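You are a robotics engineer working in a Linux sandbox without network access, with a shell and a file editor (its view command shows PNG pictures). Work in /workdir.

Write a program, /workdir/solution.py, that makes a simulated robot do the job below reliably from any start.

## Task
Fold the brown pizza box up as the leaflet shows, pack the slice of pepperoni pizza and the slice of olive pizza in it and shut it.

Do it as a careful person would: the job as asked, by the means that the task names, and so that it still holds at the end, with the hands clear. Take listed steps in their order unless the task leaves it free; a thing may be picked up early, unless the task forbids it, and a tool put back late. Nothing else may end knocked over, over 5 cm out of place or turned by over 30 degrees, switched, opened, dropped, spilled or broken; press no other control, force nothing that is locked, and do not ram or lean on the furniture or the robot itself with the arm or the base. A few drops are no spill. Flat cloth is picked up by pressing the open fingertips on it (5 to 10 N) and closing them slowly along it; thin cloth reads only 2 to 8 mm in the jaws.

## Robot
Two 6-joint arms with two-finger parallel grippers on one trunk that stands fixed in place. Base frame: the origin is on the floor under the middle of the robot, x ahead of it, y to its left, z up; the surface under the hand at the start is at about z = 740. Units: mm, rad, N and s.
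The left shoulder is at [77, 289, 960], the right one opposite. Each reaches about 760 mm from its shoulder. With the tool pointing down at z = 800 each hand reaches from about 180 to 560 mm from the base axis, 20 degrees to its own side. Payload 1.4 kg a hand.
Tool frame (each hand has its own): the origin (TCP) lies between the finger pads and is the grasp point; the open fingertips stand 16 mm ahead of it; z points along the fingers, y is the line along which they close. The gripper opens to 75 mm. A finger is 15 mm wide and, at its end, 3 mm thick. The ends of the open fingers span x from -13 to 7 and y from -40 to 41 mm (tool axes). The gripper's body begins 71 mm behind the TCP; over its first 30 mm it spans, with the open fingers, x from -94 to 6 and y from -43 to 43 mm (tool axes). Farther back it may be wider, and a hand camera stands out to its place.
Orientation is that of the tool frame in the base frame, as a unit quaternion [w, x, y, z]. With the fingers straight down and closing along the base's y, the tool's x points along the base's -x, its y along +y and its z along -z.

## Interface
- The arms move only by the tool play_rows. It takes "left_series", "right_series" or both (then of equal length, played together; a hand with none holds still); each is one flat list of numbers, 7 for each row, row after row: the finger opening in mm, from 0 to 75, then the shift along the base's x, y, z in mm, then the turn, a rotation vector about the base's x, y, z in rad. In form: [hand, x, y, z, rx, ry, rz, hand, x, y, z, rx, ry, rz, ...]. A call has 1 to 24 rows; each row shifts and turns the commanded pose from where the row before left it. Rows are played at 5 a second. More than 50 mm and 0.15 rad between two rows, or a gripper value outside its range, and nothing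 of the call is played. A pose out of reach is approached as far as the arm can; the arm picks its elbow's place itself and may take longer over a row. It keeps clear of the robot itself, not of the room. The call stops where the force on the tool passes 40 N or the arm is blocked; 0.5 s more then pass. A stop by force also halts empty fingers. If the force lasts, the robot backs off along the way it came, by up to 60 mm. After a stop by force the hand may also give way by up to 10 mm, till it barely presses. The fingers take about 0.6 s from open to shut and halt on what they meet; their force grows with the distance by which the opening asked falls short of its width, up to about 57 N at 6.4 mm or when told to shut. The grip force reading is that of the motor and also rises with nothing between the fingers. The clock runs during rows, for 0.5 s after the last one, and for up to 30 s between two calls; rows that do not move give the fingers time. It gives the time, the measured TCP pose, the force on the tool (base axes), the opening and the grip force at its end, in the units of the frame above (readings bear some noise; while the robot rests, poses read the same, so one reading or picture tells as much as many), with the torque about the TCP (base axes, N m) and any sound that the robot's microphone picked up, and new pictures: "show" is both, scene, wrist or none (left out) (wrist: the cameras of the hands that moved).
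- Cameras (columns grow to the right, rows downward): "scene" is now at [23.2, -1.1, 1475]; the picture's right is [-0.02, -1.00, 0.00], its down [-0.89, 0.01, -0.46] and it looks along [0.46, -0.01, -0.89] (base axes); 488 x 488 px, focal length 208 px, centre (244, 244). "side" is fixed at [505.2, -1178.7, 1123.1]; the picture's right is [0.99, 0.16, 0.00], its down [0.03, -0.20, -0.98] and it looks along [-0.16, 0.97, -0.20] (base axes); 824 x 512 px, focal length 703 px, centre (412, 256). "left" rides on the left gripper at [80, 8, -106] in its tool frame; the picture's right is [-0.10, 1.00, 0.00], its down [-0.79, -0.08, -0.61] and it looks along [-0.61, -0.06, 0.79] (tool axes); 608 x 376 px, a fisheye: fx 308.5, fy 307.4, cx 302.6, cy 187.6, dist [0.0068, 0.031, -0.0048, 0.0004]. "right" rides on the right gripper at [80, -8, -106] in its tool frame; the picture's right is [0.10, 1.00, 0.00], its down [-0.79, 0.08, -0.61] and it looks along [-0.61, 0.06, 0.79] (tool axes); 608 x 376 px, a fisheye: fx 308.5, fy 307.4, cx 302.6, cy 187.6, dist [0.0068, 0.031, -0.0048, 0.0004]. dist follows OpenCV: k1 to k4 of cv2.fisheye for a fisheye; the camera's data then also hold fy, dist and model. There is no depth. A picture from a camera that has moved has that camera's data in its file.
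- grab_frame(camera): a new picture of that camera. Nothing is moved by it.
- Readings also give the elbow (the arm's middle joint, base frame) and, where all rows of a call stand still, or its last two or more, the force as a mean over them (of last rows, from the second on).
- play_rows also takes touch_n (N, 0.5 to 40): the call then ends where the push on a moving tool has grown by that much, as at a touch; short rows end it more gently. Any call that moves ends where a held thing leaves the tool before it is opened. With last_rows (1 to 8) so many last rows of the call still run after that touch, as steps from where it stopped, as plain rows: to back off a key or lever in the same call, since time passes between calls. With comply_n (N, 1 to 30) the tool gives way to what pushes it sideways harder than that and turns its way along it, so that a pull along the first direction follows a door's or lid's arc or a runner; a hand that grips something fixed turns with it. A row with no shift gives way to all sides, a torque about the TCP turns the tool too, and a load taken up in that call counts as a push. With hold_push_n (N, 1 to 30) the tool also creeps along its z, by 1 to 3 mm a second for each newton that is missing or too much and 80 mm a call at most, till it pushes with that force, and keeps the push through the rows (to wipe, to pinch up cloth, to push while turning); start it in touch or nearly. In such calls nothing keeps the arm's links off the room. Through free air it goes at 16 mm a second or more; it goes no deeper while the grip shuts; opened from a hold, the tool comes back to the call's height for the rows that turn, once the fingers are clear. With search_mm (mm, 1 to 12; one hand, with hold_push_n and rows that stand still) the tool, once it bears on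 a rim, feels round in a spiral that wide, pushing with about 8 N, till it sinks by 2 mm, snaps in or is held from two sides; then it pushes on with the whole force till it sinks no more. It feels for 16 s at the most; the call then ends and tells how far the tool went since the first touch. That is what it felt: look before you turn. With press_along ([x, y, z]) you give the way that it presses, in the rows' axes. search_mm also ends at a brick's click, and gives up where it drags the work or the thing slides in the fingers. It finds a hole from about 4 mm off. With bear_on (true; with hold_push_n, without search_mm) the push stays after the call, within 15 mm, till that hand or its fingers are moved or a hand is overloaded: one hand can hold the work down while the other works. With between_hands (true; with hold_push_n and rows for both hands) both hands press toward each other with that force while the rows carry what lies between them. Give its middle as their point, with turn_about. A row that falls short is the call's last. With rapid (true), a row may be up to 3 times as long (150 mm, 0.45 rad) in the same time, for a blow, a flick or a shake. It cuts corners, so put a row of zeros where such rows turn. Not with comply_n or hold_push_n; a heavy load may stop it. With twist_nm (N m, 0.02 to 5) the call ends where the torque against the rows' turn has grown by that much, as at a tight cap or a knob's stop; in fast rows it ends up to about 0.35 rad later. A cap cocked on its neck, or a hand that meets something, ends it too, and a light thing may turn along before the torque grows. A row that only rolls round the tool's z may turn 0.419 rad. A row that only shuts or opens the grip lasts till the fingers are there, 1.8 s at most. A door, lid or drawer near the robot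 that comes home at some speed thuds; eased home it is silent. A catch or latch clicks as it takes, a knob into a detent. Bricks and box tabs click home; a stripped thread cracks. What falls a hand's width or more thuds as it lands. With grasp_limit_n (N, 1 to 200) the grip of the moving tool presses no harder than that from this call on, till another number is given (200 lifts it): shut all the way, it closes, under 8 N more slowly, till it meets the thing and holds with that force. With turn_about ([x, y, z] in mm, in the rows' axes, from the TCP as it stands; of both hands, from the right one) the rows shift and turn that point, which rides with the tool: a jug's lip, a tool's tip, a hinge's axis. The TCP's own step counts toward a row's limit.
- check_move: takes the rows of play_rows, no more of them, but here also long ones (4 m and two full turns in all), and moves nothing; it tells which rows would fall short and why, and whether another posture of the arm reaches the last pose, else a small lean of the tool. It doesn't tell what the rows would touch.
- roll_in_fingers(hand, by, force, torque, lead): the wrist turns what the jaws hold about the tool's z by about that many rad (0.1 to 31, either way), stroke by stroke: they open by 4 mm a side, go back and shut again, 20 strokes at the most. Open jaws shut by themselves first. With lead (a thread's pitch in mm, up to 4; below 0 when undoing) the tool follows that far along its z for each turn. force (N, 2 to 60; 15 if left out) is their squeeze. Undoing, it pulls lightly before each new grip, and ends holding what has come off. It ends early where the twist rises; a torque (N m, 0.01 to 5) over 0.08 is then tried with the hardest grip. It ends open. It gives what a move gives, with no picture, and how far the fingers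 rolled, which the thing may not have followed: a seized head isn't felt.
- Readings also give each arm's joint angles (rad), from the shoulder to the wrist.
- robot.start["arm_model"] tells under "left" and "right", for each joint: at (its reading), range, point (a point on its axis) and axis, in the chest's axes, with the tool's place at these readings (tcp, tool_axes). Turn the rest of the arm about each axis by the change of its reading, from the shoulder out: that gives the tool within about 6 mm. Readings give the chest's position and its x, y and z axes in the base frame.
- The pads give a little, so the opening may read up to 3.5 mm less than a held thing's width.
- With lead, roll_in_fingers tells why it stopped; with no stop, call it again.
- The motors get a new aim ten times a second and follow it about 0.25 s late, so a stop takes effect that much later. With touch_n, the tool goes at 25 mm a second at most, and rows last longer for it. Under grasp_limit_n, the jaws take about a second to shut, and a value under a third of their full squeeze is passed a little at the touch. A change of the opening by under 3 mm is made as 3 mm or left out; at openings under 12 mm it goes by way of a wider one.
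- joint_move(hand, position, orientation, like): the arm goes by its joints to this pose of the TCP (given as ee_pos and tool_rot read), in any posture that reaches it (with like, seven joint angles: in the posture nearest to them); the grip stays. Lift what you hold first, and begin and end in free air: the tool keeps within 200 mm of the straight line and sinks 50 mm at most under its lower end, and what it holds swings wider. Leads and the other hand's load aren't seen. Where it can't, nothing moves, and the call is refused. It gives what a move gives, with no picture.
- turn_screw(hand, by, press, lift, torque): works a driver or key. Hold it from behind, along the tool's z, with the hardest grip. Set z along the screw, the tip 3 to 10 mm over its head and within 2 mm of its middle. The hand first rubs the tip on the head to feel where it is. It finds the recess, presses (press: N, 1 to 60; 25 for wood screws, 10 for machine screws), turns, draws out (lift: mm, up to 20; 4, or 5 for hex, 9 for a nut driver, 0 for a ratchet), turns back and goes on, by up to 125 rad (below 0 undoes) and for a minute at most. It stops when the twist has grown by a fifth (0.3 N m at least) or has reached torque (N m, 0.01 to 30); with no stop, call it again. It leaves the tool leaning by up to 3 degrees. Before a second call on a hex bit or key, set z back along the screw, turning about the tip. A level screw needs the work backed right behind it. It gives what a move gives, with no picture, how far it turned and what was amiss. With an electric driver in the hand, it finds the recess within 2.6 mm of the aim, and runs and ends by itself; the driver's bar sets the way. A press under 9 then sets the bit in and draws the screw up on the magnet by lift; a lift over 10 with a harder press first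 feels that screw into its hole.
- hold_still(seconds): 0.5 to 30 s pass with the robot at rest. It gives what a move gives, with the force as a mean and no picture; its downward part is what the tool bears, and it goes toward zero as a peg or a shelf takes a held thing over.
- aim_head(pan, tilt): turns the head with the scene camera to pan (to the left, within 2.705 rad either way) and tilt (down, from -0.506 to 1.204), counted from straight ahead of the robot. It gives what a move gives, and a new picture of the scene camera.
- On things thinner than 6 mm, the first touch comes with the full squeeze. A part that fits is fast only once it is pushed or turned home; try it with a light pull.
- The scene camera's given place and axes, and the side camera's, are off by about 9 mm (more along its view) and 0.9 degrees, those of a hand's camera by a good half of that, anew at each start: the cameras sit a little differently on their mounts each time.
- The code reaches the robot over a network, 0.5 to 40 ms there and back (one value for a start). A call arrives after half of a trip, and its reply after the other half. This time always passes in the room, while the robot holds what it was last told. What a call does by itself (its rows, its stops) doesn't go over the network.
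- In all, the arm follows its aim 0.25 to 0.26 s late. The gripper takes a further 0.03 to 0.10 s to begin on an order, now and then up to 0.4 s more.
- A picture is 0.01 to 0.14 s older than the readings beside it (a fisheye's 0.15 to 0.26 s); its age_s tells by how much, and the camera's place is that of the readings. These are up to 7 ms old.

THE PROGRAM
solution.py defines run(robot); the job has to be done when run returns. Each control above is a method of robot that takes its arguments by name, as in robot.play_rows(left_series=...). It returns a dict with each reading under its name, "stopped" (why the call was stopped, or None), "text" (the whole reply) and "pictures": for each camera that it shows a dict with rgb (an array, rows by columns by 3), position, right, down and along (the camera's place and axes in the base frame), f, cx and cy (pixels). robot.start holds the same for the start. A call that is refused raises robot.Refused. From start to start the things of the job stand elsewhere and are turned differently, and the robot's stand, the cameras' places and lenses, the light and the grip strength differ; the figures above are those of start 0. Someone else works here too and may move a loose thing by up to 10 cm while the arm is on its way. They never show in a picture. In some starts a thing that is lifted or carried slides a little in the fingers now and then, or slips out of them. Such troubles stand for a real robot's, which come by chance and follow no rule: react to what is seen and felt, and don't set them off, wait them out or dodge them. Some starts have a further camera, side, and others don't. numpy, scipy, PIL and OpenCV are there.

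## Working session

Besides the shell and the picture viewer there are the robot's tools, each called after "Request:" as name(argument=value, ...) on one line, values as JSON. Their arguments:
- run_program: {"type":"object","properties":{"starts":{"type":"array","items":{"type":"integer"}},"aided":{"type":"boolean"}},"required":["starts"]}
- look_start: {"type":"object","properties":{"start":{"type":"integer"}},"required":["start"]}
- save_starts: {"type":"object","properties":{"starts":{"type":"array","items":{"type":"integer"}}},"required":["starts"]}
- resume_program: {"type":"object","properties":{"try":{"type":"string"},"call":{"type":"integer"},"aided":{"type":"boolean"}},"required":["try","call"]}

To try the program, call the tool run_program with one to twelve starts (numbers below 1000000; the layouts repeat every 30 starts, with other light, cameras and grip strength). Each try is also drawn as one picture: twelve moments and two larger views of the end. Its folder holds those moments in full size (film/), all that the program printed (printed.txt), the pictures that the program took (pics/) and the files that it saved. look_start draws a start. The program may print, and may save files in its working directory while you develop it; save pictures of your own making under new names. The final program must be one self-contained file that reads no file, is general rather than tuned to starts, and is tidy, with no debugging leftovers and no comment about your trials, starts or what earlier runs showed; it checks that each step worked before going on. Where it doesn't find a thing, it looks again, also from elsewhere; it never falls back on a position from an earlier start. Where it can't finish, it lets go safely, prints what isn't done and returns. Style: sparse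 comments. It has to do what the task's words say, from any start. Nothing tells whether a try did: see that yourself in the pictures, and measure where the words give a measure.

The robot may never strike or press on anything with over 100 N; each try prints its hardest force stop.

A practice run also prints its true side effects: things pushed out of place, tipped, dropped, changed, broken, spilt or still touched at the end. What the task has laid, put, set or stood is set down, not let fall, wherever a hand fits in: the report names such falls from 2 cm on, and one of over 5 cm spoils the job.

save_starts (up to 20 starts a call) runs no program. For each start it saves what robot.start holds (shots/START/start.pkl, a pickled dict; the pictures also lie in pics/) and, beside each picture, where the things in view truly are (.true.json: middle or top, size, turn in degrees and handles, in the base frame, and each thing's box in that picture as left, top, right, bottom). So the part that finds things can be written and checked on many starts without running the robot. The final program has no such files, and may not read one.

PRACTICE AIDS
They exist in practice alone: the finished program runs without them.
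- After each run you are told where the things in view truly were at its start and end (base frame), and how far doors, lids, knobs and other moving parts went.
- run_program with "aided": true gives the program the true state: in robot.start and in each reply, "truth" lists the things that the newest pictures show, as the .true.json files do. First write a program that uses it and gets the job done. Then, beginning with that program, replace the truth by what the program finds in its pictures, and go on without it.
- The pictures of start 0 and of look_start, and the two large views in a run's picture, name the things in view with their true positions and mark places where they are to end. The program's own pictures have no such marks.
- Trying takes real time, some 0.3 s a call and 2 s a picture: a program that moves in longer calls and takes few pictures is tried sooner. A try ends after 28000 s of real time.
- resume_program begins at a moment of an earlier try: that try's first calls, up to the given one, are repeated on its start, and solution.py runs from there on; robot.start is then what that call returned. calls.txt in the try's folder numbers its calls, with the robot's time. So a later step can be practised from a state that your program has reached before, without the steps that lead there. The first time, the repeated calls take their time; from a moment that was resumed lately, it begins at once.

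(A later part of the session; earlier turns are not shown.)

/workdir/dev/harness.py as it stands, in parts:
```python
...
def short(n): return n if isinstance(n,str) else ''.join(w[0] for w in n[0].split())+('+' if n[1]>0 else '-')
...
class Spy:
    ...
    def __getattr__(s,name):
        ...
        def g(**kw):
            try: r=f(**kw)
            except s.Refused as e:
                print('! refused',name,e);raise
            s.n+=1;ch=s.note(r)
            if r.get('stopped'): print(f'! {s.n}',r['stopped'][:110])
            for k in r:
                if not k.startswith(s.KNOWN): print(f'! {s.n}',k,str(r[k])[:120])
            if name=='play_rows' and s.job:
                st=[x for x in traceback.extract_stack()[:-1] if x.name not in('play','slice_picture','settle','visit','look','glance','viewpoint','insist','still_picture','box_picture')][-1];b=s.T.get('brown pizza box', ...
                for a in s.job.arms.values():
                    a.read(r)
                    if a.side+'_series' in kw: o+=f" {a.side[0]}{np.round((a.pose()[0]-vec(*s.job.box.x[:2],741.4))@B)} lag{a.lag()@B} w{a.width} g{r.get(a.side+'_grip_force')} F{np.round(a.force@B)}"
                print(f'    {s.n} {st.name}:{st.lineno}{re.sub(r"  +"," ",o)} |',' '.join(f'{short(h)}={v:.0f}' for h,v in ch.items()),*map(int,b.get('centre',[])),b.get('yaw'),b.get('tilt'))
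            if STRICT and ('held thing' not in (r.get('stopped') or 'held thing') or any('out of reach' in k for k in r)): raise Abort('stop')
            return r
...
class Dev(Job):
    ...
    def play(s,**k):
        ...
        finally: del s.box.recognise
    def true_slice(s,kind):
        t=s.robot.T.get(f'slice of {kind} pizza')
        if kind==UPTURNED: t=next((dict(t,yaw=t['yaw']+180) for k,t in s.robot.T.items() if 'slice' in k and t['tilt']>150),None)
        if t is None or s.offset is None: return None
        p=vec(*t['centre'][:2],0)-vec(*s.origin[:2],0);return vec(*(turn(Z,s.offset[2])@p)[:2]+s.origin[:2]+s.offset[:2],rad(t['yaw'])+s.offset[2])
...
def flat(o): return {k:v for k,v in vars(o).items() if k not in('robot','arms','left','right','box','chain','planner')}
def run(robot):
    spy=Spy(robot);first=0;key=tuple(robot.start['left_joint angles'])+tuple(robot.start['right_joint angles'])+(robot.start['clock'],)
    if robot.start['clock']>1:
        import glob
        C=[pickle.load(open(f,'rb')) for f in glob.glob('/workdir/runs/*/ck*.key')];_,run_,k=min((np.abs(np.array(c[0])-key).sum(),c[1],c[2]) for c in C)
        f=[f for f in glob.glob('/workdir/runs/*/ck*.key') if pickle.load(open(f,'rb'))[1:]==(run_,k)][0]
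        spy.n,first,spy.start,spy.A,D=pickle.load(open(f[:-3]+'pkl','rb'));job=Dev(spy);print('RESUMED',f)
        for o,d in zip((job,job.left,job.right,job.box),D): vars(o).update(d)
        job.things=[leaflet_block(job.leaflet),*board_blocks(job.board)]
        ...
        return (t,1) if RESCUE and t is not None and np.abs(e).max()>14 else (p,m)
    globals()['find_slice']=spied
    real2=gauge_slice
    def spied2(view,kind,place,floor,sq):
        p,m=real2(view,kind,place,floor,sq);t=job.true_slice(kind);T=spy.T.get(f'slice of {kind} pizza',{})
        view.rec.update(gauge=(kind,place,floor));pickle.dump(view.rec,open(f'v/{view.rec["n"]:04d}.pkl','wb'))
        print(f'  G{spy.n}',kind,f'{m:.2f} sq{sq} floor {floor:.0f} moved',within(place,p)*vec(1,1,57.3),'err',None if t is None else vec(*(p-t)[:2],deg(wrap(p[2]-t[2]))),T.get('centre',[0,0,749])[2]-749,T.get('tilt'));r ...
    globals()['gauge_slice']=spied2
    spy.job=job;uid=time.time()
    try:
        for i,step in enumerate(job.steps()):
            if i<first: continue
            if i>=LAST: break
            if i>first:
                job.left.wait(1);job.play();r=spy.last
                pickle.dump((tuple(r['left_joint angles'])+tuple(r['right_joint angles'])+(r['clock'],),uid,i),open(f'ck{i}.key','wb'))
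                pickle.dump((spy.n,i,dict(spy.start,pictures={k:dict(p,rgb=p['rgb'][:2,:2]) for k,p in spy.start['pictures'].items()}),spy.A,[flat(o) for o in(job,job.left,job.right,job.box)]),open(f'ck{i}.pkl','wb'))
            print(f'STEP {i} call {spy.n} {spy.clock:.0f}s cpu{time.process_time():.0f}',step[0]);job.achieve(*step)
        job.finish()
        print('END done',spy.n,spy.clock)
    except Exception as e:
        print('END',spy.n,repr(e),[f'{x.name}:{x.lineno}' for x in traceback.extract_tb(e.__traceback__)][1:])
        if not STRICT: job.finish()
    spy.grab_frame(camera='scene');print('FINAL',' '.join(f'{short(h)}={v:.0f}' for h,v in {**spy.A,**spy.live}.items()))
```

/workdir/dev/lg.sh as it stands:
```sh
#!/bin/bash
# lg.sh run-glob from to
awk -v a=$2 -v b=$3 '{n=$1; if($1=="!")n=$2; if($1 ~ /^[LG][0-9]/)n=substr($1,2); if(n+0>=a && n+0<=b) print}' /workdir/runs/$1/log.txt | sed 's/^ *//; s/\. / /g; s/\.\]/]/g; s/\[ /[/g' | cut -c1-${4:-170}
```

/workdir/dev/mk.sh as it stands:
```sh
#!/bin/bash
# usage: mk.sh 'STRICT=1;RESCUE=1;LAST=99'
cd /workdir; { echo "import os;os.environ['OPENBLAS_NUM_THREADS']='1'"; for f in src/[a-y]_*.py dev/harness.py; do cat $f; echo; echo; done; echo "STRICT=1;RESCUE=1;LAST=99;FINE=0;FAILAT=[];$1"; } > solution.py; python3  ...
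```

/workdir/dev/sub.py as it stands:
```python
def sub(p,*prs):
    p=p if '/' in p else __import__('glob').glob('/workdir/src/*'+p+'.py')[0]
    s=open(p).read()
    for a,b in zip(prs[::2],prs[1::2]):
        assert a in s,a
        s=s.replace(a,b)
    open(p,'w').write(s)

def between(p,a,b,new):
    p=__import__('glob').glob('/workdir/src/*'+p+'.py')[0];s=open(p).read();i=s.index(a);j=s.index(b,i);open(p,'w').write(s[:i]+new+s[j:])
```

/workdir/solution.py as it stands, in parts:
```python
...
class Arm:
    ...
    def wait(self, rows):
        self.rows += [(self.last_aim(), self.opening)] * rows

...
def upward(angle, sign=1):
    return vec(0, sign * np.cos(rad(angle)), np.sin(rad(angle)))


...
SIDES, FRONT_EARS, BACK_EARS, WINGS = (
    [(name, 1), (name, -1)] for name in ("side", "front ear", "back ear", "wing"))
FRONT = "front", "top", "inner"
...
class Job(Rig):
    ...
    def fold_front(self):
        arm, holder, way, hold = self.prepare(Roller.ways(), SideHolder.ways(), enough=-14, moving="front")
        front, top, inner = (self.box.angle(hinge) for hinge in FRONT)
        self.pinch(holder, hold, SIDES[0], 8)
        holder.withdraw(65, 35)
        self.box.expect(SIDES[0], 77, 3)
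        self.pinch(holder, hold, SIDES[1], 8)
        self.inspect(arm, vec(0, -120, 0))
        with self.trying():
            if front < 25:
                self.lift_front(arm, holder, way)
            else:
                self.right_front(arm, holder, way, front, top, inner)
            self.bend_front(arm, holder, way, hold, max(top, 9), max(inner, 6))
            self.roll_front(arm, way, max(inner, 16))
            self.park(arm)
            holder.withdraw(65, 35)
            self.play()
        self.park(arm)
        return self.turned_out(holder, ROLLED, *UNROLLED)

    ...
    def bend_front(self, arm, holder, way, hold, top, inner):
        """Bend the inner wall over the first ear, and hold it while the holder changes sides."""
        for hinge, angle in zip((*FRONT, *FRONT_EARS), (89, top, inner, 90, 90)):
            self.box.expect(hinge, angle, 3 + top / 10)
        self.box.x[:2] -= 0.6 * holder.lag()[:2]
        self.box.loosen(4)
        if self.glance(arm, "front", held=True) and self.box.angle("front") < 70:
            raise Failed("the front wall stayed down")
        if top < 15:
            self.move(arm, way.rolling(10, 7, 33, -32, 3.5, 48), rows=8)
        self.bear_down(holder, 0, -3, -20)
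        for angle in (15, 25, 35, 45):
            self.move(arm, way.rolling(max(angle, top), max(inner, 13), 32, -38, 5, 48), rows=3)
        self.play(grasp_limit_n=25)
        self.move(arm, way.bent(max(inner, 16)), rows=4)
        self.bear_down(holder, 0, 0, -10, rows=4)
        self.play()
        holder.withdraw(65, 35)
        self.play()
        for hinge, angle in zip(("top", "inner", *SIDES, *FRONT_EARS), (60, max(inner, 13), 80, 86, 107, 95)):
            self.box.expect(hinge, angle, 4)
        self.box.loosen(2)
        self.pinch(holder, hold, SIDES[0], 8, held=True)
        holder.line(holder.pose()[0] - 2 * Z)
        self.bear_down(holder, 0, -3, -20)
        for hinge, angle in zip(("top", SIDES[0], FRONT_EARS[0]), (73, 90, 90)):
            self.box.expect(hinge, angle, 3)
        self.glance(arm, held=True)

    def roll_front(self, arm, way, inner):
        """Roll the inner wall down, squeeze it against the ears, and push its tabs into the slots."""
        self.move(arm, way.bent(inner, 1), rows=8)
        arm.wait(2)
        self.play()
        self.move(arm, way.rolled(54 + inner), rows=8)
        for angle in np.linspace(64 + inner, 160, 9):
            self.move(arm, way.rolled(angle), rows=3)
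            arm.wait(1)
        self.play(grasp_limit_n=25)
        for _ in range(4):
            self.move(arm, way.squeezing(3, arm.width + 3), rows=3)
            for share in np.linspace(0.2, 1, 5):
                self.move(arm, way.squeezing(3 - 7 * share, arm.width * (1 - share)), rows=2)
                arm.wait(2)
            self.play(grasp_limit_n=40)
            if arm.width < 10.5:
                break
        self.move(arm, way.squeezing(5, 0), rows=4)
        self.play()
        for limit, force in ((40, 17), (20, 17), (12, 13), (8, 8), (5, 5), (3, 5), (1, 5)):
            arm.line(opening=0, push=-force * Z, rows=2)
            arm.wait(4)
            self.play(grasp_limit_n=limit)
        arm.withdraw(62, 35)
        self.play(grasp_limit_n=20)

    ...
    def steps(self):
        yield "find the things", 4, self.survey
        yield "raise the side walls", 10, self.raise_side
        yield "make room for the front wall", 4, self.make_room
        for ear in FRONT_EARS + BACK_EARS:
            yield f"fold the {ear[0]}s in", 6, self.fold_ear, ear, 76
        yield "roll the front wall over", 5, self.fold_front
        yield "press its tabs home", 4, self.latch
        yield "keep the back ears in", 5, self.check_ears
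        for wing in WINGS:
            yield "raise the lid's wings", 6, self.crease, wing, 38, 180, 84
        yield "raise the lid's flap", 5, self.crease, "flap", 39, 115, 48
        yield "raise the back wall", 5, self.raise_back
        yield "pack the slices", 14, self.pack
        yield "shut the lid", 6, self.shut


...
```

```bash
cd /workdir && grep "STEP\|^!\|END\|plan\|recogn\|FINAL" runs/074_start75/log.txt | cut -c1-190; dev/lg.sh 074_start75 384 425 200 | grep -v "^!" | sed 's/lag\[[^]]*\]//g; s/ g[0-9.]* / /g' | cut -c1-170
```

```text
STEP 7 call 320 796s cpu1 roll the front wall over
  plan [341.8 261.6  -1.2] r:Rolleroff-42.0,fli180.0,pit-15.0,cos4.0 l:SideHolderalo38.0,fli180.0,lea25.0,cos1.0 8s
! 395 stopped in row 8 (right hand): the held thing left the tool; the commanded pose is now the measured one
  L415 recognise 1 [ 0.2 -0.9 -0.2] front=49/52 top=49/50 inner=60/58 s+=77/78 s-=81/79 fe+=88/90 fe-=83/86
  plan [402.1 270.5  44.1] r:Rolleroff-42.0,fli0.0,pit36.0,cos6.0 l:SideHolderalo45.0,fli180.0,lea15.0,cos0.0 6s
  L490 recognise 1 [ 0.6 -1.   0.2] front=50/50 top=49/38 inner=56/67 s+=77/78 s-=80/72 fe+=90/90 fe-=85/84
  plan [402.2 267.4  43.9] r:Rolleroff-22.0,fli0.0,pit36.0,cos4.0 l:SideHolderalo55.0,fli180.0,lea15.0,cos1.0 0s
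! 550 stopped in row 9 (right hand): the held thing left the tool; the commanded pose is now the measured one
  L559 recognise 2 [0.4 0.8 0.2] front=41/41 top=37/20 inner=5/54 s+=77/78 s-=78/71 fe+=90/91 fe-=87/89
  plan [399.3 266.7  42.4] r:Rolleroff-22.0,fli0.0,pit36.0,cos4.0 l:SideHolderalo55.0,fli180.0,lea15.0,cos1.0 0s
! 589 FAILED the front wall stayed down fold_front:2135 bend_front:2184
  L596 recognise 1 [-1.8 -0.8  0.2] front=48/52 top=45/32 inner=60/69 s+=74/78 s-=74/71 fe+=88/91 fe-=87/89
  plan [416.6 248.5  44.8] r:Rolleroff-42.0,fli0.0,pit36.0,cos6.0 l:SideHolderalo30.0,fli180.0,lea25.0,cos2.0 5s
  L671 recognise 1 [-0.5  0.9  0.1] front=49/52 top=47/30 inner=57/71 s+=77/78 s-=78/72 fe+=90/90 fe-=84/84
END 671 Failed('roll the front wall over') ['achieve:2545']
FINAL s+=78 fe+=90 be+=89 s-=71 fe-=84 be-=90 front=52 top=30 inner=70 back=-0 lid=-0 flap=0 w+=0 w-=0
L384 l ok0.51 e[-0.9 -4  -0.2] 
385 pinch:1996 l[91 38 65]  w45.2 F[-1 1 0] |  350 262 742 -2.0 0
386 pinch:1998 l[90 39 7]  w45.2 F[-1 0 0] |  350 262 741 -2.0 0
387 pinch:1998 l[89 39 6]  w45.2 F[2 1 -1] | top=65 350 262 741 -2.0 0
388 clench:1180 l[88 38 7]  w6.8 F[1 0 -1] | top=67 inner=13 s+=85 fe+=96 350 262 742 -2.0 0
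389 clench:1180 l[86 38 7]  w2.3 F[1 0 0] | front=88 top=70 s+=91 fe+=91 fe-=95 350 261 742 -2.0 0
390 pinch:2002 l[87 38 7]  w2.3 F[1 0 -0] | front=86 top=75 s-=86 fe-=93 350 261 742 -2.0 0
391 bend_front:2204 l[85 37 3]  w2.3 F[-1 3 23] r[-43 -77 41]  w45.6 F[2 0 5] | front=84 top=78 fe-=91 350 261 741 -2.0 0
L392 r ok0.64 e[-3.1  2.9  0.7] front=84+7 top=78-5 
393 roll_front:2210 r[-44 -97 41]  w46.0 F[1 3 4] | front=74 top=89 inner=11 s-=88 fe-=88 350 261 741 -2.0 0
394 roll_front:2215 r[-46 -69 33]  w50.9 F[-3 -11 10] | front=91 top=77 inner=29 fe+=105 s-=91 fe-=106 350 261 741 -2.0 0
395 roll_front:2215 r[-43 -74 26]  w39.9 F[-0 -2 3] | top=89 inner=41 fe+=91 s-=89 fe-=93 350 261 741 -2.0 0
398 roll_front:2215 l[87 30 2]  w2.3 F[-1 4 23] r[-42 -80 26]  w22.4 F[-2 -11 7] | top=98 inner=59 350 262 741 -2.0 0
399 roll_front:2221 r[-41 -86 28]  w11.8 F[-1 -0 4] | front=89 top=72 inner=100 fe+=90 fe-=90 350 262 741 -2.0 0
400 roll_front:2221 r[-39 -87 26]  w9.5 F[1 4 3] | top=66 inner=113 350 262 741 -2.0 0
401 roll_front:2225 r[-41 -87 24]  w9.1 F[-2 -8 5] | top=72 inner=108 350 263 741 -3.0 0
402 roll_front:2229 r[-45 -88 20]  w9.1 F[0 -3 21] |  350 263 741 -3.0 0
403 roll_front:2229 r[-44 -87 21]  w9.5 F[0 -2 21] |  350 263 741 -3.0 0
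404 roll_front:2229 r[-44 -87 21]  w9.5 F[-1 -3 18] |  350 263 741 -3.0 0
405 roll_front:2229 r[-43 -87 22]  w9.5 F[-1 -5 13] |  350 263 741 -3.0 0
406 roll_front:2229 r[-42 -87 23]  w9.9 F[-1 -5 9] |  350 263 741 -3.0 0
407 roll_front:2229 r[-42 -87 23]  w9.9 F[-1 -5 9] |  350 263 741 -3.0 0
408 roll_front:2229 r[-42 -87 23]  w9.9 F[-0 -3 9] |  350 263 741 -3.0 0
409 roll_front:2231 r[-54 -81 79]  w34.6 F[-0 -1 -1] | top=70 350 263 741 -3.0 0
410 travel:1190 r[124 -584 202]  w34.6 F[3 -0 0] |  350 262 741 -3.0 0
411 travel:1190 r[-97 -752 232]  w34.6 F[1 -0 1] | front=52 top=50 inner=58 s-=79 fe-=86 350 262 741 -3.0 0
412 fold_front:2139 l[91 58 68]  w35.3 F[-0 0 -1] | s+=78 346 263 742 -3.0 0
413 travel:1190 l[5 -25 146]  w74.9 F[1 -0 0] |  346 263 742 -3.0 0
414 turned_out:1884 l[6 -22 147]  w74.9 F[1 -0 1] |  346 263 742 -3.0 0
L415 recognise 1 [0.2 -0.9 -0.2] front=49/52 top=49/50 inner=60/58 s+=77/78 s-=81/79 fe+=88/90 fe-=83/86
417 travel:1190 l[90 34 72]  w44.8 F[-1 -1 -0] |  346 263 742 -3.0 0
418 pinch:1993 l[91 34 73]  w44.8 F[-2 -0 0] |  346 263 742 -3.0 0
L419 l ok0.75 e[-0.1 -1.2 -0.3] 
420 pinch:1996 l[92 35 68]  w44.8 F[-1 0 0] |  346 263 742 -3.0 0
421 pinch:1998 l[89 35 13]  w44.8 F[1 -0 0] |  346 263 742 -3.0 0
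422 clench:1180 l[88 35 14]  w2.7 F[2 -0 0] | s+=91 348 263 742 -3.0 0
423 pinch:2002 l[88 35 14]  w2.3 F[2 -0 0] |  348 263 742 -3.0 0
424 carry:1979 l[94 94 17]  w2.3 F[-2 -0 1] | s+=89 405 267 743 42.0 1
425 carry:1979 l[96 93 17]  w2.3 F[-2 -0 -1] |  408 265 743 43.0 1
```

```bash
cd /workdir && for d in runs/068_start* runs/069_start{60,65,66,76,78}; do echo $d $(grep -h -m2 "plan.*Roller" $d/log.txt | tail -1 | cut -c1-80); awk '/roll_front/{a[n++]=$0} /heard/{a[n++]=$0} /STEP 8/{exit} END{for(i=n-13;i<n-3;i++)print a[i]}' $d/log.txt | sed 's/roll_front//; s/l\[[^r]*r\[/r[/; s/\.\([] ]\)/\1/g; s/ [0-9]* [0-9]* 74[0-9].*//' | cut -c4-130; done; dev/lg.sh 074_start75 398 404 200
```

```text
runs/068_start1 plan [416.3 243.9 8.2] r:Rolleroff-42.0,fli0.0,pit36.0,cos6.0 l:SideHolderal
 337 :2193 r[-43 -83 24] lag[ 1.3 1.6 -10.6] w21.8 g7.7 F[-2 -1 5] | top=89 inner=70
 340 :2193 r[-45 -81 23] lag[ 2.7 -0.8 -9.8] w21.8 g7.6 F[-5 -7 6] | 
 341 :2199 r[-44 -89 22] lag[ 2.1 -0.1 -5 ] w9.5 g31.2 F[2 4 2] | top=68 inner=112 fe+=90 fe-=90
 342 :2203 r[-43 -88 24] lag[ 1.5 0.4 -6.2] w9.4 g35.6 F[-5 -7 4] | top=75 inner=106
 343 :2207 r[-47 -90 19] lag[ 5.2 1.5 -1.6] w9.7 g36.4 F[-2 -4 20] | 
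 344 :2207 r[-47 -90 19] lag[ 5.2 1.5 -1.6] w9.7 g23.0 F[-2 -3 20] | 
45 heard click, click
 345 :2207 r[-46 -89 19] lag[ 4.1 1.1 -2 ] w10.2 g13.2 F[-3 -3 16] | top=79 inner=101
 346 :2207 r[-45 -89 19] lag[ 2.8 1.1 -1.8] w10.5 g7.6 F[-1 -1 9] | 
 347 :2207 r[-44 -89 20] lag[ 2.2 1.1 -2 ] w10.6 g7.6 F[-1 -1 7] | 
runs/069_start60 plan [366. 262.1 16.6] r:Rolleroff-42.0,fli0.0,pit29.0,cos4.0 l:SideHolderal
 484 :2193 r[-42 -77 23] lag[ 0.3 -4.5 -10.5] w28.3 g3.9 F[-2 -1 3] | inner=48
 487 :2193 r[-44 -80 21] lag[ 2 -1.6 -8.5] w20.2 g39.4 F[-2 -9 6] | top=88 inner=72
 488 :2199 r[-43 -86 22] lag[ 1.2 -2.5 -5.5] w9.4 g35.8 F[3 4 1] | top=69 inner=111 fe+=90 s-=88
 489 :2203 r[-43 -86 22] lag[ 0.8 -1.9 -4.9] w9.2 g34.3 F[-4 -6 3] | top=72 inner=108
 490 :2207 r[-45 -87 21] lag[ 2.7 -0.7 -3.8] w9.2 g34.7 F[-3 -4 20] | 
 491 :2207 r[-45 -88 20] lag[ 3.4 -0.1 -2.6] w9.4 g23.7 F[-3 -3 21] | top=74 inner=107
 492 :2207 r[-44 -88 16] lag[ 1.7 -0.5 1.2] w9.8 g13.6 F[-1 -2 14] | top=79 inner=101
93 heard click, click
 493 :2207 r[-43 -87 12] lag[ 1 -0.7 4.9] w10.0 g7.0 F[-1 -1 8] | 
 494 :2207 r[-43 -87 12] lag[ 0.7 -0.7 5.1] w10.0 g6.8 F[-1 -2 5] | 
runs/069_start65 plan [390.2 156.7 -0.5] r:Rolleroff-42.0,fli0.0,pit15.0,cos1.0 l:SideHolderal
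 420 :2193 r[-45 -80 21] lag[ 2.8 -1.5 -9.4] w28.3 g3.4 F[0 0 4] | inner=49 s-=90 fe-=90
 423 :2193 r[-46 -82 19] lag[ 3.8 0.8 -7.1] w23.8 g10.2 F[-1 -7 4] | inner=58
 424 :2199 r[-44 -90 19] lag[ 2.2 1 -3 ] w9.4 g37.3 F[3 4 2] | top=71 inner=109 s-=88
 425 :2203 r[-44 -90 19] lag[ 2.4 1.9 -3.5] w9.5 g39.2 F[-4 -8 2] | top=78 inner=103
 426 :2207 r[-46 -92 15] lag[3.5 3.3 0.1] w9.9 g36.6 F[-2 -4 18] | 
27 heard click, click
 427 :2207 r[-45 -91 16] lag[ 3.3 3.1 -0.8] w10.1 g18.7 F[-1 -3 17] | top=79 inner=101
 428 :2207 r[-45 -92 16] lag[3.3 3.7 0 ] w10.4 g12.9 F[-1 -2 14] | 
 429 :2207 r[-45 -91 16] lag[ 2.8 3.1 -0.2] w10.6 g7.2 F[-0 -1 9] | 
 430 :2207 r[-45 -91 16] lag[2.8 2.8 0 ] w10.6 g7.5 F[ 1 -1 9] | 
runs/069_start66 plan [414.9 251. 36.2] r:Rolleroff-42.0,fli0.0,pit29.0,cos4.0 l:SideHolderal
 409 :2193 r[-54 -75 20] lag[11.9 -6.6 -7.1] w28.1 g3.2 F[-1 -1 4] | inner=51
 412 :2193 r[-54 -75 18] lag[12.2 -6.4 -5.3] w23.8 g13.4 F[-6 -4 5] | inner=59
 413 :2199 r[-54 -86 18] lag[12.2 -2.5 -0.9] w9.0 g36.4 F[1 2 3] | top=70 inner=110 s-=88
 414 :2203 r[-51 -87 19] lag[ 8.7 -0.7 -2 ] w9.0 g40.1 F[-6 -4 3] | top=73 inner=107
 415 :2207 r[-55 -85 12] lag[12.7 -3.1 5.2] w9.0 g35.6 F[-1 -1 20] | 
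 416 :2207 r[-55 -86 11] lag[13.5 -2.2 6 ] w9.4 g21.1 F[-0 -0 20] | top=78 inner=103
17 heard click, click
 417 :2207 r[-53 -86 13] lag[10.6 -2 3.8] w9.7 g13.3 F[-3 -1 14] | top=80 inner=100
 418 :2207 r[-52 -87 14] lag[ 9.5 -0.9 3 ] w10.1 g7.9 F[-2 -1 9] | 
 419 :2207 r[-51 -88 15] lag[ 8.7 -0.1 2.3] w10.1 g8.0 F[-4 -1 6] | 
runs/069_start76 plan [391.3 191.6 0.6] r:Rolleroff-42.0,fli0.0,pit22.0,cos3.0 l:SideHolderal
 417 :2193 r[-46 -81 15] lag[ 3.8 -0.1 -2.3] w25.4 g16.5 F[-2 -9 5] | top=95 inner=62
 418 :2199 r[-45 -86 13] lag[ 2.6 -2.2 3 ] w15.2 g0.1 F[-1 -1 -1] | top=70 inner=108 s-=88
 421 :2199 r[-43 -88 15] lag[ 1 -0.3 1.6] w9.4 g32.7 F[3 5 0] | 
 422 :2203 r[-44 -90 14] lag[2.4 1.6 2.2] w9.5 g33.9 F[-4 -7 3] | top=76 inner=104
 423 :2207 r[-47 -91 11] lag[4.7 3.3 4.7] w9.7 g34.4 F[-3 -5 19] | 
 424 :2207 r[-47 -91 12] lag[5.1 2.8 4 ] w9.8 g21.4 F[-1 -4 18] | 
25 heard click, click
 425 :2207 r[-46 -92 9] lag[3.9 3.4 7 ] w10.1 g11.2 F[-1 -2 14] | top=79 inner=101
 426 :2207 r[-45 -91 10] lag[3.1 2.9 6 ] w10.1 g11.3 F[-1 -3 10] | 
 427 :2207 r[-45 -91 10] lag[3 3 5.9] w10.3 g6.8 F[-1 -2 6] | 
runs/069_start78 plan [396.2 217.2 1.5] r:Rolleroff-42.0,fli0.0,pit22.0,cos3.0 l:SideHolderal
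 420 :2193 r[-46 -83 21] lag[ 4.5 1.2 -8.4] w24.2 g12.0 F[-2 -7 6] | inner=59 fe+=91 fe-=91
 421 :2199 r[-46 -91 20] lag[ 3.6 2.2 -4.1] w9.4 g5.6 F[-0 0 2] | top=74 inner=106
 424 :2199 r[-45 -90 21] lag[ 3.2 1.6 -4.5] w9.4 g50.6 F[4 6 2] | 
 425 :2203 r[-46 -90 22] lag[ 3.6 2 -5.4] w9.4 g50.6 F[-5 -8 4] | top=79 inner=102
26 heard click, click
 426 :2207 r[-49 -91 18] lag[ 7 2.7 -1.4] w9.6 g49.6 F[-3 -5 20] | 
 427 :2207 r[-49 -91 18] lag[ 7 2.7 -1.4] w9.9 g21.0 F[-2 -4 20] | 
 428 :2207 r[-48 -91 17] lag[ 6.4 2.7 -0.9] w10.1 g11.7 F[-1 -2 15] | 
 429 :2207 r[-47 -92 18] lag[ 5.2 3.4 -1.5] w10.1 g11.5 F[-1 -2 12] | 
 430 :2207 r[-46 -91 18] lag[ 4.5 3.3 -2.1] w10.4 g6.2 F[-2 -3 6] | 
398 roll_front:2215 l[87 30 2] lag[3.3 0.4 3.1] w2.3 g27.5 F[-1 4 23] r[-42 -80 26] lag[-0.5 -1 -14.5] w22.4 g18.0 F[-2 -11 7] | top=98 inner=59 350 262 741 -2.0 0
399 roll_front:2221 r[-41 -86 28] lag[-0.9 -2 -12.3] w11.8 g30.8 F[-1 -0 4] | front=89 top=72 inner=100 fe+=90 fe-=90 350 262 741 -2.0 0
400 roll_front:2221 r[-39 -87 26] lag[-3 -1.8 -10.7] w9.5 g35.8 F[1 4 3] | top=66 inner=113 350 262 741 -2.0 0
401 roll_front:2225 r[-41 -87 24] lag[-0.8 -1.7 -8.3] w9.1 g33.5 F[-2 -8 5] | top=72 inner=108 350 263 741 -3.0 0
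402 roll_front:2229 r[-45 -88 20] lag[2.6 -0.4 -4.9] w9.1 g34.1 F[0 -3 21] |  350 263 741 -3.0 0
403 roll_front:2229 r[-44 -87 21] lag[2.4 -0.9 -5.2] w9.5 g22.1 F[0 -2 21] |  350 263 741 -3.0 0
404 roll_front:2229 r[-44 -87 21] lag[2 -1.1 -5.8] w9.5 g11.5 F[-1 -3 18] |  350 263 741 -3.0 0
```

```bash
cd /workdir && python3 - <<'EOF'
import sys;sys.path.insert(0,'dev')
from sub import *
sub('job','''        """Roll the inner wall down, squeeze it against the ears, and push its tabs into the slots."""
''','','''        self.play(grasp_limit_n=25)
        for _ in range(4):
''','''        self.play(grasp_limit_n=25)

    def seat_tabs(self, arm, way):
        """Squeeze the inner wall against the ears, and push its tabs into the slots."""
        for _ in range(4):
''','''            self.roll_front(arm, way, max(inner, 16))
''','''            self.roll_front(arm, way, max(inner, 16))
            self.seat_tabs(arm, way)
''')
sub('dev/harness.py',"' '.join(f'{short(h)}={v:.0f}' for h,v in ch.items()),","' '.join(f'{short(h)}={v:.0f}' for h,v in ch.items()) if st.name not in('seat_tabs','exp') else ' '.join(f'{s.live.get(h,-1):.1f}' for h in(*FRONT,*SIDES,*FRONT_EARS))+' tab%.2f/%.2f'%tuple(sum(l*upward(a,-1) for l,a in zip((48.2,6.8,49.2),np.cumsum([s.live.get(h,0) for h in FRONT])))[1:]),",
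"    def true_slice(s,kind):","    def seat_tabs(s,arm,way):\n        s.extra=(arm.side,vars(way));save(s,7.5);super().seat_tabs(arm,way)\n    def true_slice(s,kind):",
"""                job.left.wait(1);job.play();r=spy.last
                pickle.dump((tuple(r['left_joint angles'])+tuple(r['right_joint angles'])+(r['clock'],),uid,i),open(f'ck{i}.key','wb'))
                pickle.dump((spy.n,i,dict(spy.start,pictures={k:dict(p,rgb=p['rgb'][:2,:2]) for k,p in spy.start['pictures'].items()}),spy.A,[flat(o) for o in(job,job.left,job.right,job.box)]),open(f'ck{i}.pkl','wb'))
""","""                job.left.wait(1);job.play();save(job,i)
""","def run(robot):","""uid=time.time()
def save(job,i):
    spy=job.robot;r=spy.last;name=f'ck{i}' if i%1==0 else f'ck{i}_{spy.n}'
    pickle.dump((tuple(r['left_joint angles'])+tuple(r['right_joint angles'])+(r['clock'],),uid,name),open(name+'.key','wb'))
    pickle.dump((spy.n,i,dict(spy.start,pictures={k:dict(p,rgb=p['rgb'][:2,:2]) for k,p in spy.start['pictures'].items()}),spy.A,[flat(o) for o in(job,job.left,job.right,job.box)]),open(name+'.pkl','wb'))
def run(robot):""","spy.job=job;uid=time.time()\n    try:\n","spy.job=job\n    try:\n        if 'exp' in globals(): return exp(job)\n")
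EOF
dev/mk.sh 'STRICT=0;RESCUE=0;LAST=9'; sed -i 's/yield "roll the front wall over", 5/yield "roll the front wall over", 1/' solution.py
```

```text
(no output)
```

Request:
resume_program(try="071_start75", call=320, aided=true)

```text
start 75: the program ran to its end; ended at 1008 s after 121 calls; force stops 0; side effects: none; picture: runs/075_start75/film.png
truly, at the start (base frame, mm): brown pizza box middle [370.0, 255.0, 741.0], turned 7.0 degrees; slice of pepperoni pizza middle [356.0, -62.0, 761.0], turned -170.0 degrees; brown pizza box inside top [370.0, 257.0, 743.0], turned 7.0 degrees; slice of olive pizza middle [456.0, -24.0, 761.0], turned 12.0 degrees; brown pizza box back wall middle [356.0, 370.0, 741.0], turned to -0.0 degrees (shut 90.0, open 0.0); brown pizza box left back ear middle [246.0, 356.0, 741.0], turned to 0.0 degrees (shut 90.0, open 0.0); brown pizza box left side middle [261.0, 241.0, 741.0], turned to 0.0 degrees (shut 90.0, open 0.0); brown pizza box lid middle [342.0, 480.0, 741.0], turned to 0.0 degrees (shut 90.0, open 0.0); brown pizza box left lid wing middle [242.0, 470.0, 741.0], turned to 0.0 degrees (shut 90.0, open 0.0); brown pizza box right back ear middle [465.0, 383.0, 741.0], turned to 0.0 degrees (shut 90.0, open 0.0); brown pizza box right side middle [480.0, 269.0, 741.0], turned to 0.0 degrees (shut 90.0, open 0.0); brown pizza box front wall middle [385.0, 140.0, 741.0], turned to -0.0 degrees (shut 90.0, open 0.0); brown pizza box left front ear middle [275.0, 125.0, 741.0], turned to -0.0 degrees (shut 90.0, open 0.0); brown pizza box right lid wing middle [442.0, 495.0, 741.0], turned to 0.0 degrees (shut 90.0, open 0.0); brown pizza box wall top middle [388.0, 113.0, 741.0], turned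 to -0.0 degrees (shut 90.0, open 0.0); brown pizza box lid flap middle [329.0, 585.0, 741.0], turned to 0.0 degrees (shut 90.0, open 0.0)
truly, at the end (base frame, mm): brown pizza box middle [342.0, 262.0, 742.0], turned -4.0 degrees; slice of pepperoni pizza middle [356.0, -62.0, 761.0], turned -170.0 degrees; brown pizza box inside top [342.0, 264.0, 743.0], turned -4.0 degrees; slice of olive pizza middle [456.0, -24.0, 761.0], turned 12.0 degrees; brown pizza box left lid wing middle [255.0, 497.0, 742.0], turned to 0.0 degrees (shut 90.0, open 0.0); brown pizza box left back ear middle [287.0, 354.0, 766.0], turned to 90.4 degrees (shut 90.0, open 0.0); brown pizza box lid middle [356.0, 488.0, 741.0], turned to 0.1 degrees (shut 90.0, open 0.0); brown pizza box back wall middle [349.0, 378.0, 742.0], turned to -0.1 degrees (shut 90.0, open 0.0); brown pizza box lid flap middle [362.0, 594.0, 742.0], turned to 0.0 degrees (shut 90.0, open 0.0); brown pizza box left side middle [255.0, 267.0, 766.0], turned to 89.2 degrees (shut 90.0, open 0.0); brown pizza box right back ear middle [406.0, 347.0, 765.0], turned to 89.5 degrees (shut 90.0, open 0.0); brown pizza box right lid wing middle [456.0, 485.0, 742.0], turned to 0.1 degrees (shut 90.0, open 0.0); brown pizza box right side middle [428.0, 257.0, 766.0], turned to 90.6 degrees (shut 90.0, open 0.0); brown pizza box left front ear middle [279.0, 177.0, 766.0], turned to 89.6 degrees (shut 90.0, open 0.0); brown pizza box wall top middle [336.0, 174.0, 790.0], turned to 90.0 degrees (shut 90.0, open 0.0); brown pizza box inner wall middle [336.0, 178.0, 766.0], turned to 89.2 degrees (shut 90.0, open 0.0)
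truly, parts that move: brown pizza box back wall turns from 90 (shut) to 0 (open) degrees: -0 at the start, -1.3 to 0.4 on the way, -0.1 at the end; brown pizza box left back ear turns from 90 (shut) to 0 (open) degrees: 0 at the start, 0 to 90.7 on the way, 90.4 at the end; brown pizza box left side turns from 90 (shut) to 0 (open) degrees: 0 at the start, 0 to 91.7 on the way, 89.2 at the end; brown pizza box lid turns from 90 (shut) to 0 (open) degrees: 0 at the start, 0 to 0.1 on the way, 0.1 at the end; brown pizza box left lid wing turns from 90 (shut) to 0 (open) degrees: 0 at the start, 0 to 0 on the way, 0 at the end; brown pizza box right back ear turns from 90 (shut) to 0 (open) degrees: 0 at the start, 0 to 89.6 on the way, 89.5 at the end; brown pizza box right side turns from 90 (shut) to 0 (open) degrees: 0 at the start, 0 to 90.9 on the way, 90.6 at the end; brown pizza box front wall turns from 90 (shut) to 0 (open) degrees: -0 at the start, -0 to 91.1 on the way, 89.4 at the end
```

```bash
cd /workdir && grep "seat_tabs\|^!\|FINAL" runs/075_start75/log.txt | sed 's/\.\([] ]\)/\1/g' | cut -c1-170; ls runs/075_start75 | grep ck
```

```text
! 386 right hand out of reach, approached as far as the arm can row 4 (row 4: the arm would meet the robot's body; short by 8.0 mm and 0.017 rad)
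! 405 stopped in row 8 (right hand): the held thing left the tool; the commanded pose is now the measured one
    409 seat_tabs:2224 r[-37 -85 25] lag[-5.3 -3.2 -9 ] w9.9 g30.5 F[1 5 3] | 89.9 68.9 110.8 90.9 88.2 89.6 89.7 tab6.60/1.46 346 262 741 -3.0 0
    410 seat_tabs:2228 r[-38 -85 22] lag[-4.1 -3.3 -6.8] w9.5 g33.7 F[-2 -7 4] | 90.5 78.8 101.6 90.9 88.7 90.0 90.0 tab6.33/0.27 345 262 741 -3.0 0
    411 seat_tabs:2232 r[-40 -87 18] lag[-1.5 -0.8 -2.7] w9.5 g33.5 F[ 0 -2 20] | 90.5 78.8 101.6 90.9 88.7 90.0 90.0 tab6.33/0.27 345 262 741 -3.0 0
    412 seat_tabs:2232 r[-40 -88 18] lag[-2.4 -0.1 -2.4] w9.5 g22.1 F[-1 -3 20] | 90.5 78.9 101.5 90.9 88.7 90.0 90.0 tab6.33/0.26 345 262 741 -3.0 0
    413 seat_tabs:2232 r[-40 -87 20] lag[-2.1 -1.4 -4.1] w9.9 g11.4 F[-0 -4 16] | 90.5 79.0 101.4 90.9 88.7 90.0 90.0 tab6.33/0.24 345 262 741 -3.0 0
    414 seat_tabs:2232 r[-40 -87 20] lag[-2.5 -1.7 -4.3] w9.9 g11.5 F[-1 -3 14] | 90.5 79.0 101.4 90.9 88.7 90.0 90.0 tab6.33/0.24 345 262 741 -3.0 0
    415 seat_tabs:2232 r[-38 -86 22] lag[-4.2 -2.1 -6 ] w9.9 g6.2 F[-0 -2 10] | 90.4 79.1 101.3 90.9 88.7 89.9 89.9 tab6.34/0.24 345 262 741 -3.0 0
    416 seat_tabs:2232 r[-38 -86 22] lag[-4.2 -2.1 -6 ] w9.9 g6.7 F[-0 0 11] | 90.4 79.1 101.3 90.9 88.7 89.9 89.9 tab6.34/0.24 345 262 741 -3.0 0
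    417 seat_tabs:2232 r[-38 -86 21] lag[-4.2 -2.2 -5.9] w9.9 g4.7 F[-0 -0 10] | 90.4 79.1 101.3 90.9 88.7 89.9 89.9 tab6.34/0.24 345 262 741 -3.0 0
    418 seat_tabs:2234 r[-51 -83 71] lag[-6.8 -0.4 3.8] w34.6 g0.0 F[-1 1 -1] | 89.5 78.7 100.3 90.9 88.6 89.6 89.8 tab7.52/0.41 345 262 741 -3.0 0
! 437 heard click, click
FINAL s+=91 fe+=91 be+=90 s-=89 fe-=90 be-=90 front=89 top=90 inner=89 back=-0 lid=0 flap=0 w+=0 w-=0
ck7.5_408.key
ck7.5_408.pkl
ck8.key
ck8.pkl
```

```bash
cd /workdir && wc -l src/*.py && cat src/z_run.py && cat dev/mk.sh && grep -n "    def " src/g_job.py
```

```text
   281 src/a_geo.py
   156 src/b_arm.py
   182 src/c_find.py
   391 src/c_track.py
   207 src/d_rig.py
   405 src/e_moves.py
   144 src/f_plan.py
   821 src/g_job.py
    12 src/z_run.py
  2599 total
def run(robot):
    job = Job(robot)
    steps = list(job.steps())
    with suppress(Failed):
        while steps:
            job.achieve(*steps[0])
            del steps[0]
    job.finish()
    if steps:
        print("Not done:", "; ".join(dict.fromkeys(step[0] for step in steps)))
    else:
        print("The box is folded, packed and shut.")
#!/bin/bash
# usage: mk.sh 'STRICT=1;RESCUE=1;LAST=99'
cd /workdir; { echo "import os;os.environ['OPENBLAS_NUM_THREADS']='1'"; for f in src/[a-y]_*.py dev/harness.py; do cat $f; echo; echo; done; echo "STRICT=1;RESCUE=1;LAST=99;FINE=0;FAILAT=[];$1"; } > solution.py; python3 -c "import solution"
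41:    def __init__(self, robot):
46:    def track(self, view, hinges=(), held=False):
49:    def still_picture(self, arm):
54:    def box_picture(self, arm):
64:    def glance(self, arm, *hinges, held=False):
67:    def look(self, arm, *hinges):
74:    def viewpoint(self, arm, spot, place=None, unlike=(), distances=(110, 160)):
88:    def inspect(self, arm, spot, *hinges):
97:    def turned_out(self, arm, hoped, *feared):
109:    def hand_for(self, place):
112:    def overview(self):
125:    def find_again(self):
136:    def survey(self):
160:    def note_surroundings(self, views):
165:    def check_surroundings(self, views):
170:    def prepare(self, *roles, enough=-7, **options):
184:    def carry(self, arm, way, path):
207:    def pinch(self, arm, way, wall, height, held=False):
227:    def crease(self, hinge, length, top, enough):
249:    def stroke(self, arm, way, length, angle, top):
251:        def put(*where, rows=1, step=30, **forces):
301:    def hold_down(self, arm, way):
311:    def fold_ear(self, hinge, enough):
341:    def fold_front(self):
363:    def bear_down(self, holder, *force, rows=8):
366:    def lift_front(self, arm, holder, way):
387:    def right_front(self, arm, holder, way, front, top, inner):
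397:    def bend_front(self, arm, holder, way, hold, top, inner):
426:    def roll_front(self, arm, way, inner):
436:    def seat_tabs(self, arm, way):
455:    def latch(self):
471:    def raise_back(self):
497:    def floor_at(self, place):
502:    def slice_picture(self, arm):
509:    def spot_slices(self, arm, kinds, near, span):
520:    def find_slices(self):
538:    def pack(self):
566:    def sight(self, arm, kind, place, floor):
574:    def check_hold(self, arm, way, kind):
584:    def serve(self, arm, way, kind, seen):
601:    def take(self, arm, way, kind, place):
622:    def lay(self, arm, way, place):
637:    def rake(self, kind, place):
666:    def shut(self):
684:    def lower_lid(self, arm, tucker, way, tuck):
705:    def tuck_flap(self, arm, tucker, way, tuck):
729:    def press_lid(self, tucker, tuck):
736:    def let_go(self):
753:    def achieve(self, what, tries, step, *details):
770:    def trying(self):
778:    def report(self, trouble):
782:    def finish(self):
790:    def make_room(self):
794:    def raise_side(self):
801:    def check_ears(self):
807:    def steps(self):
```

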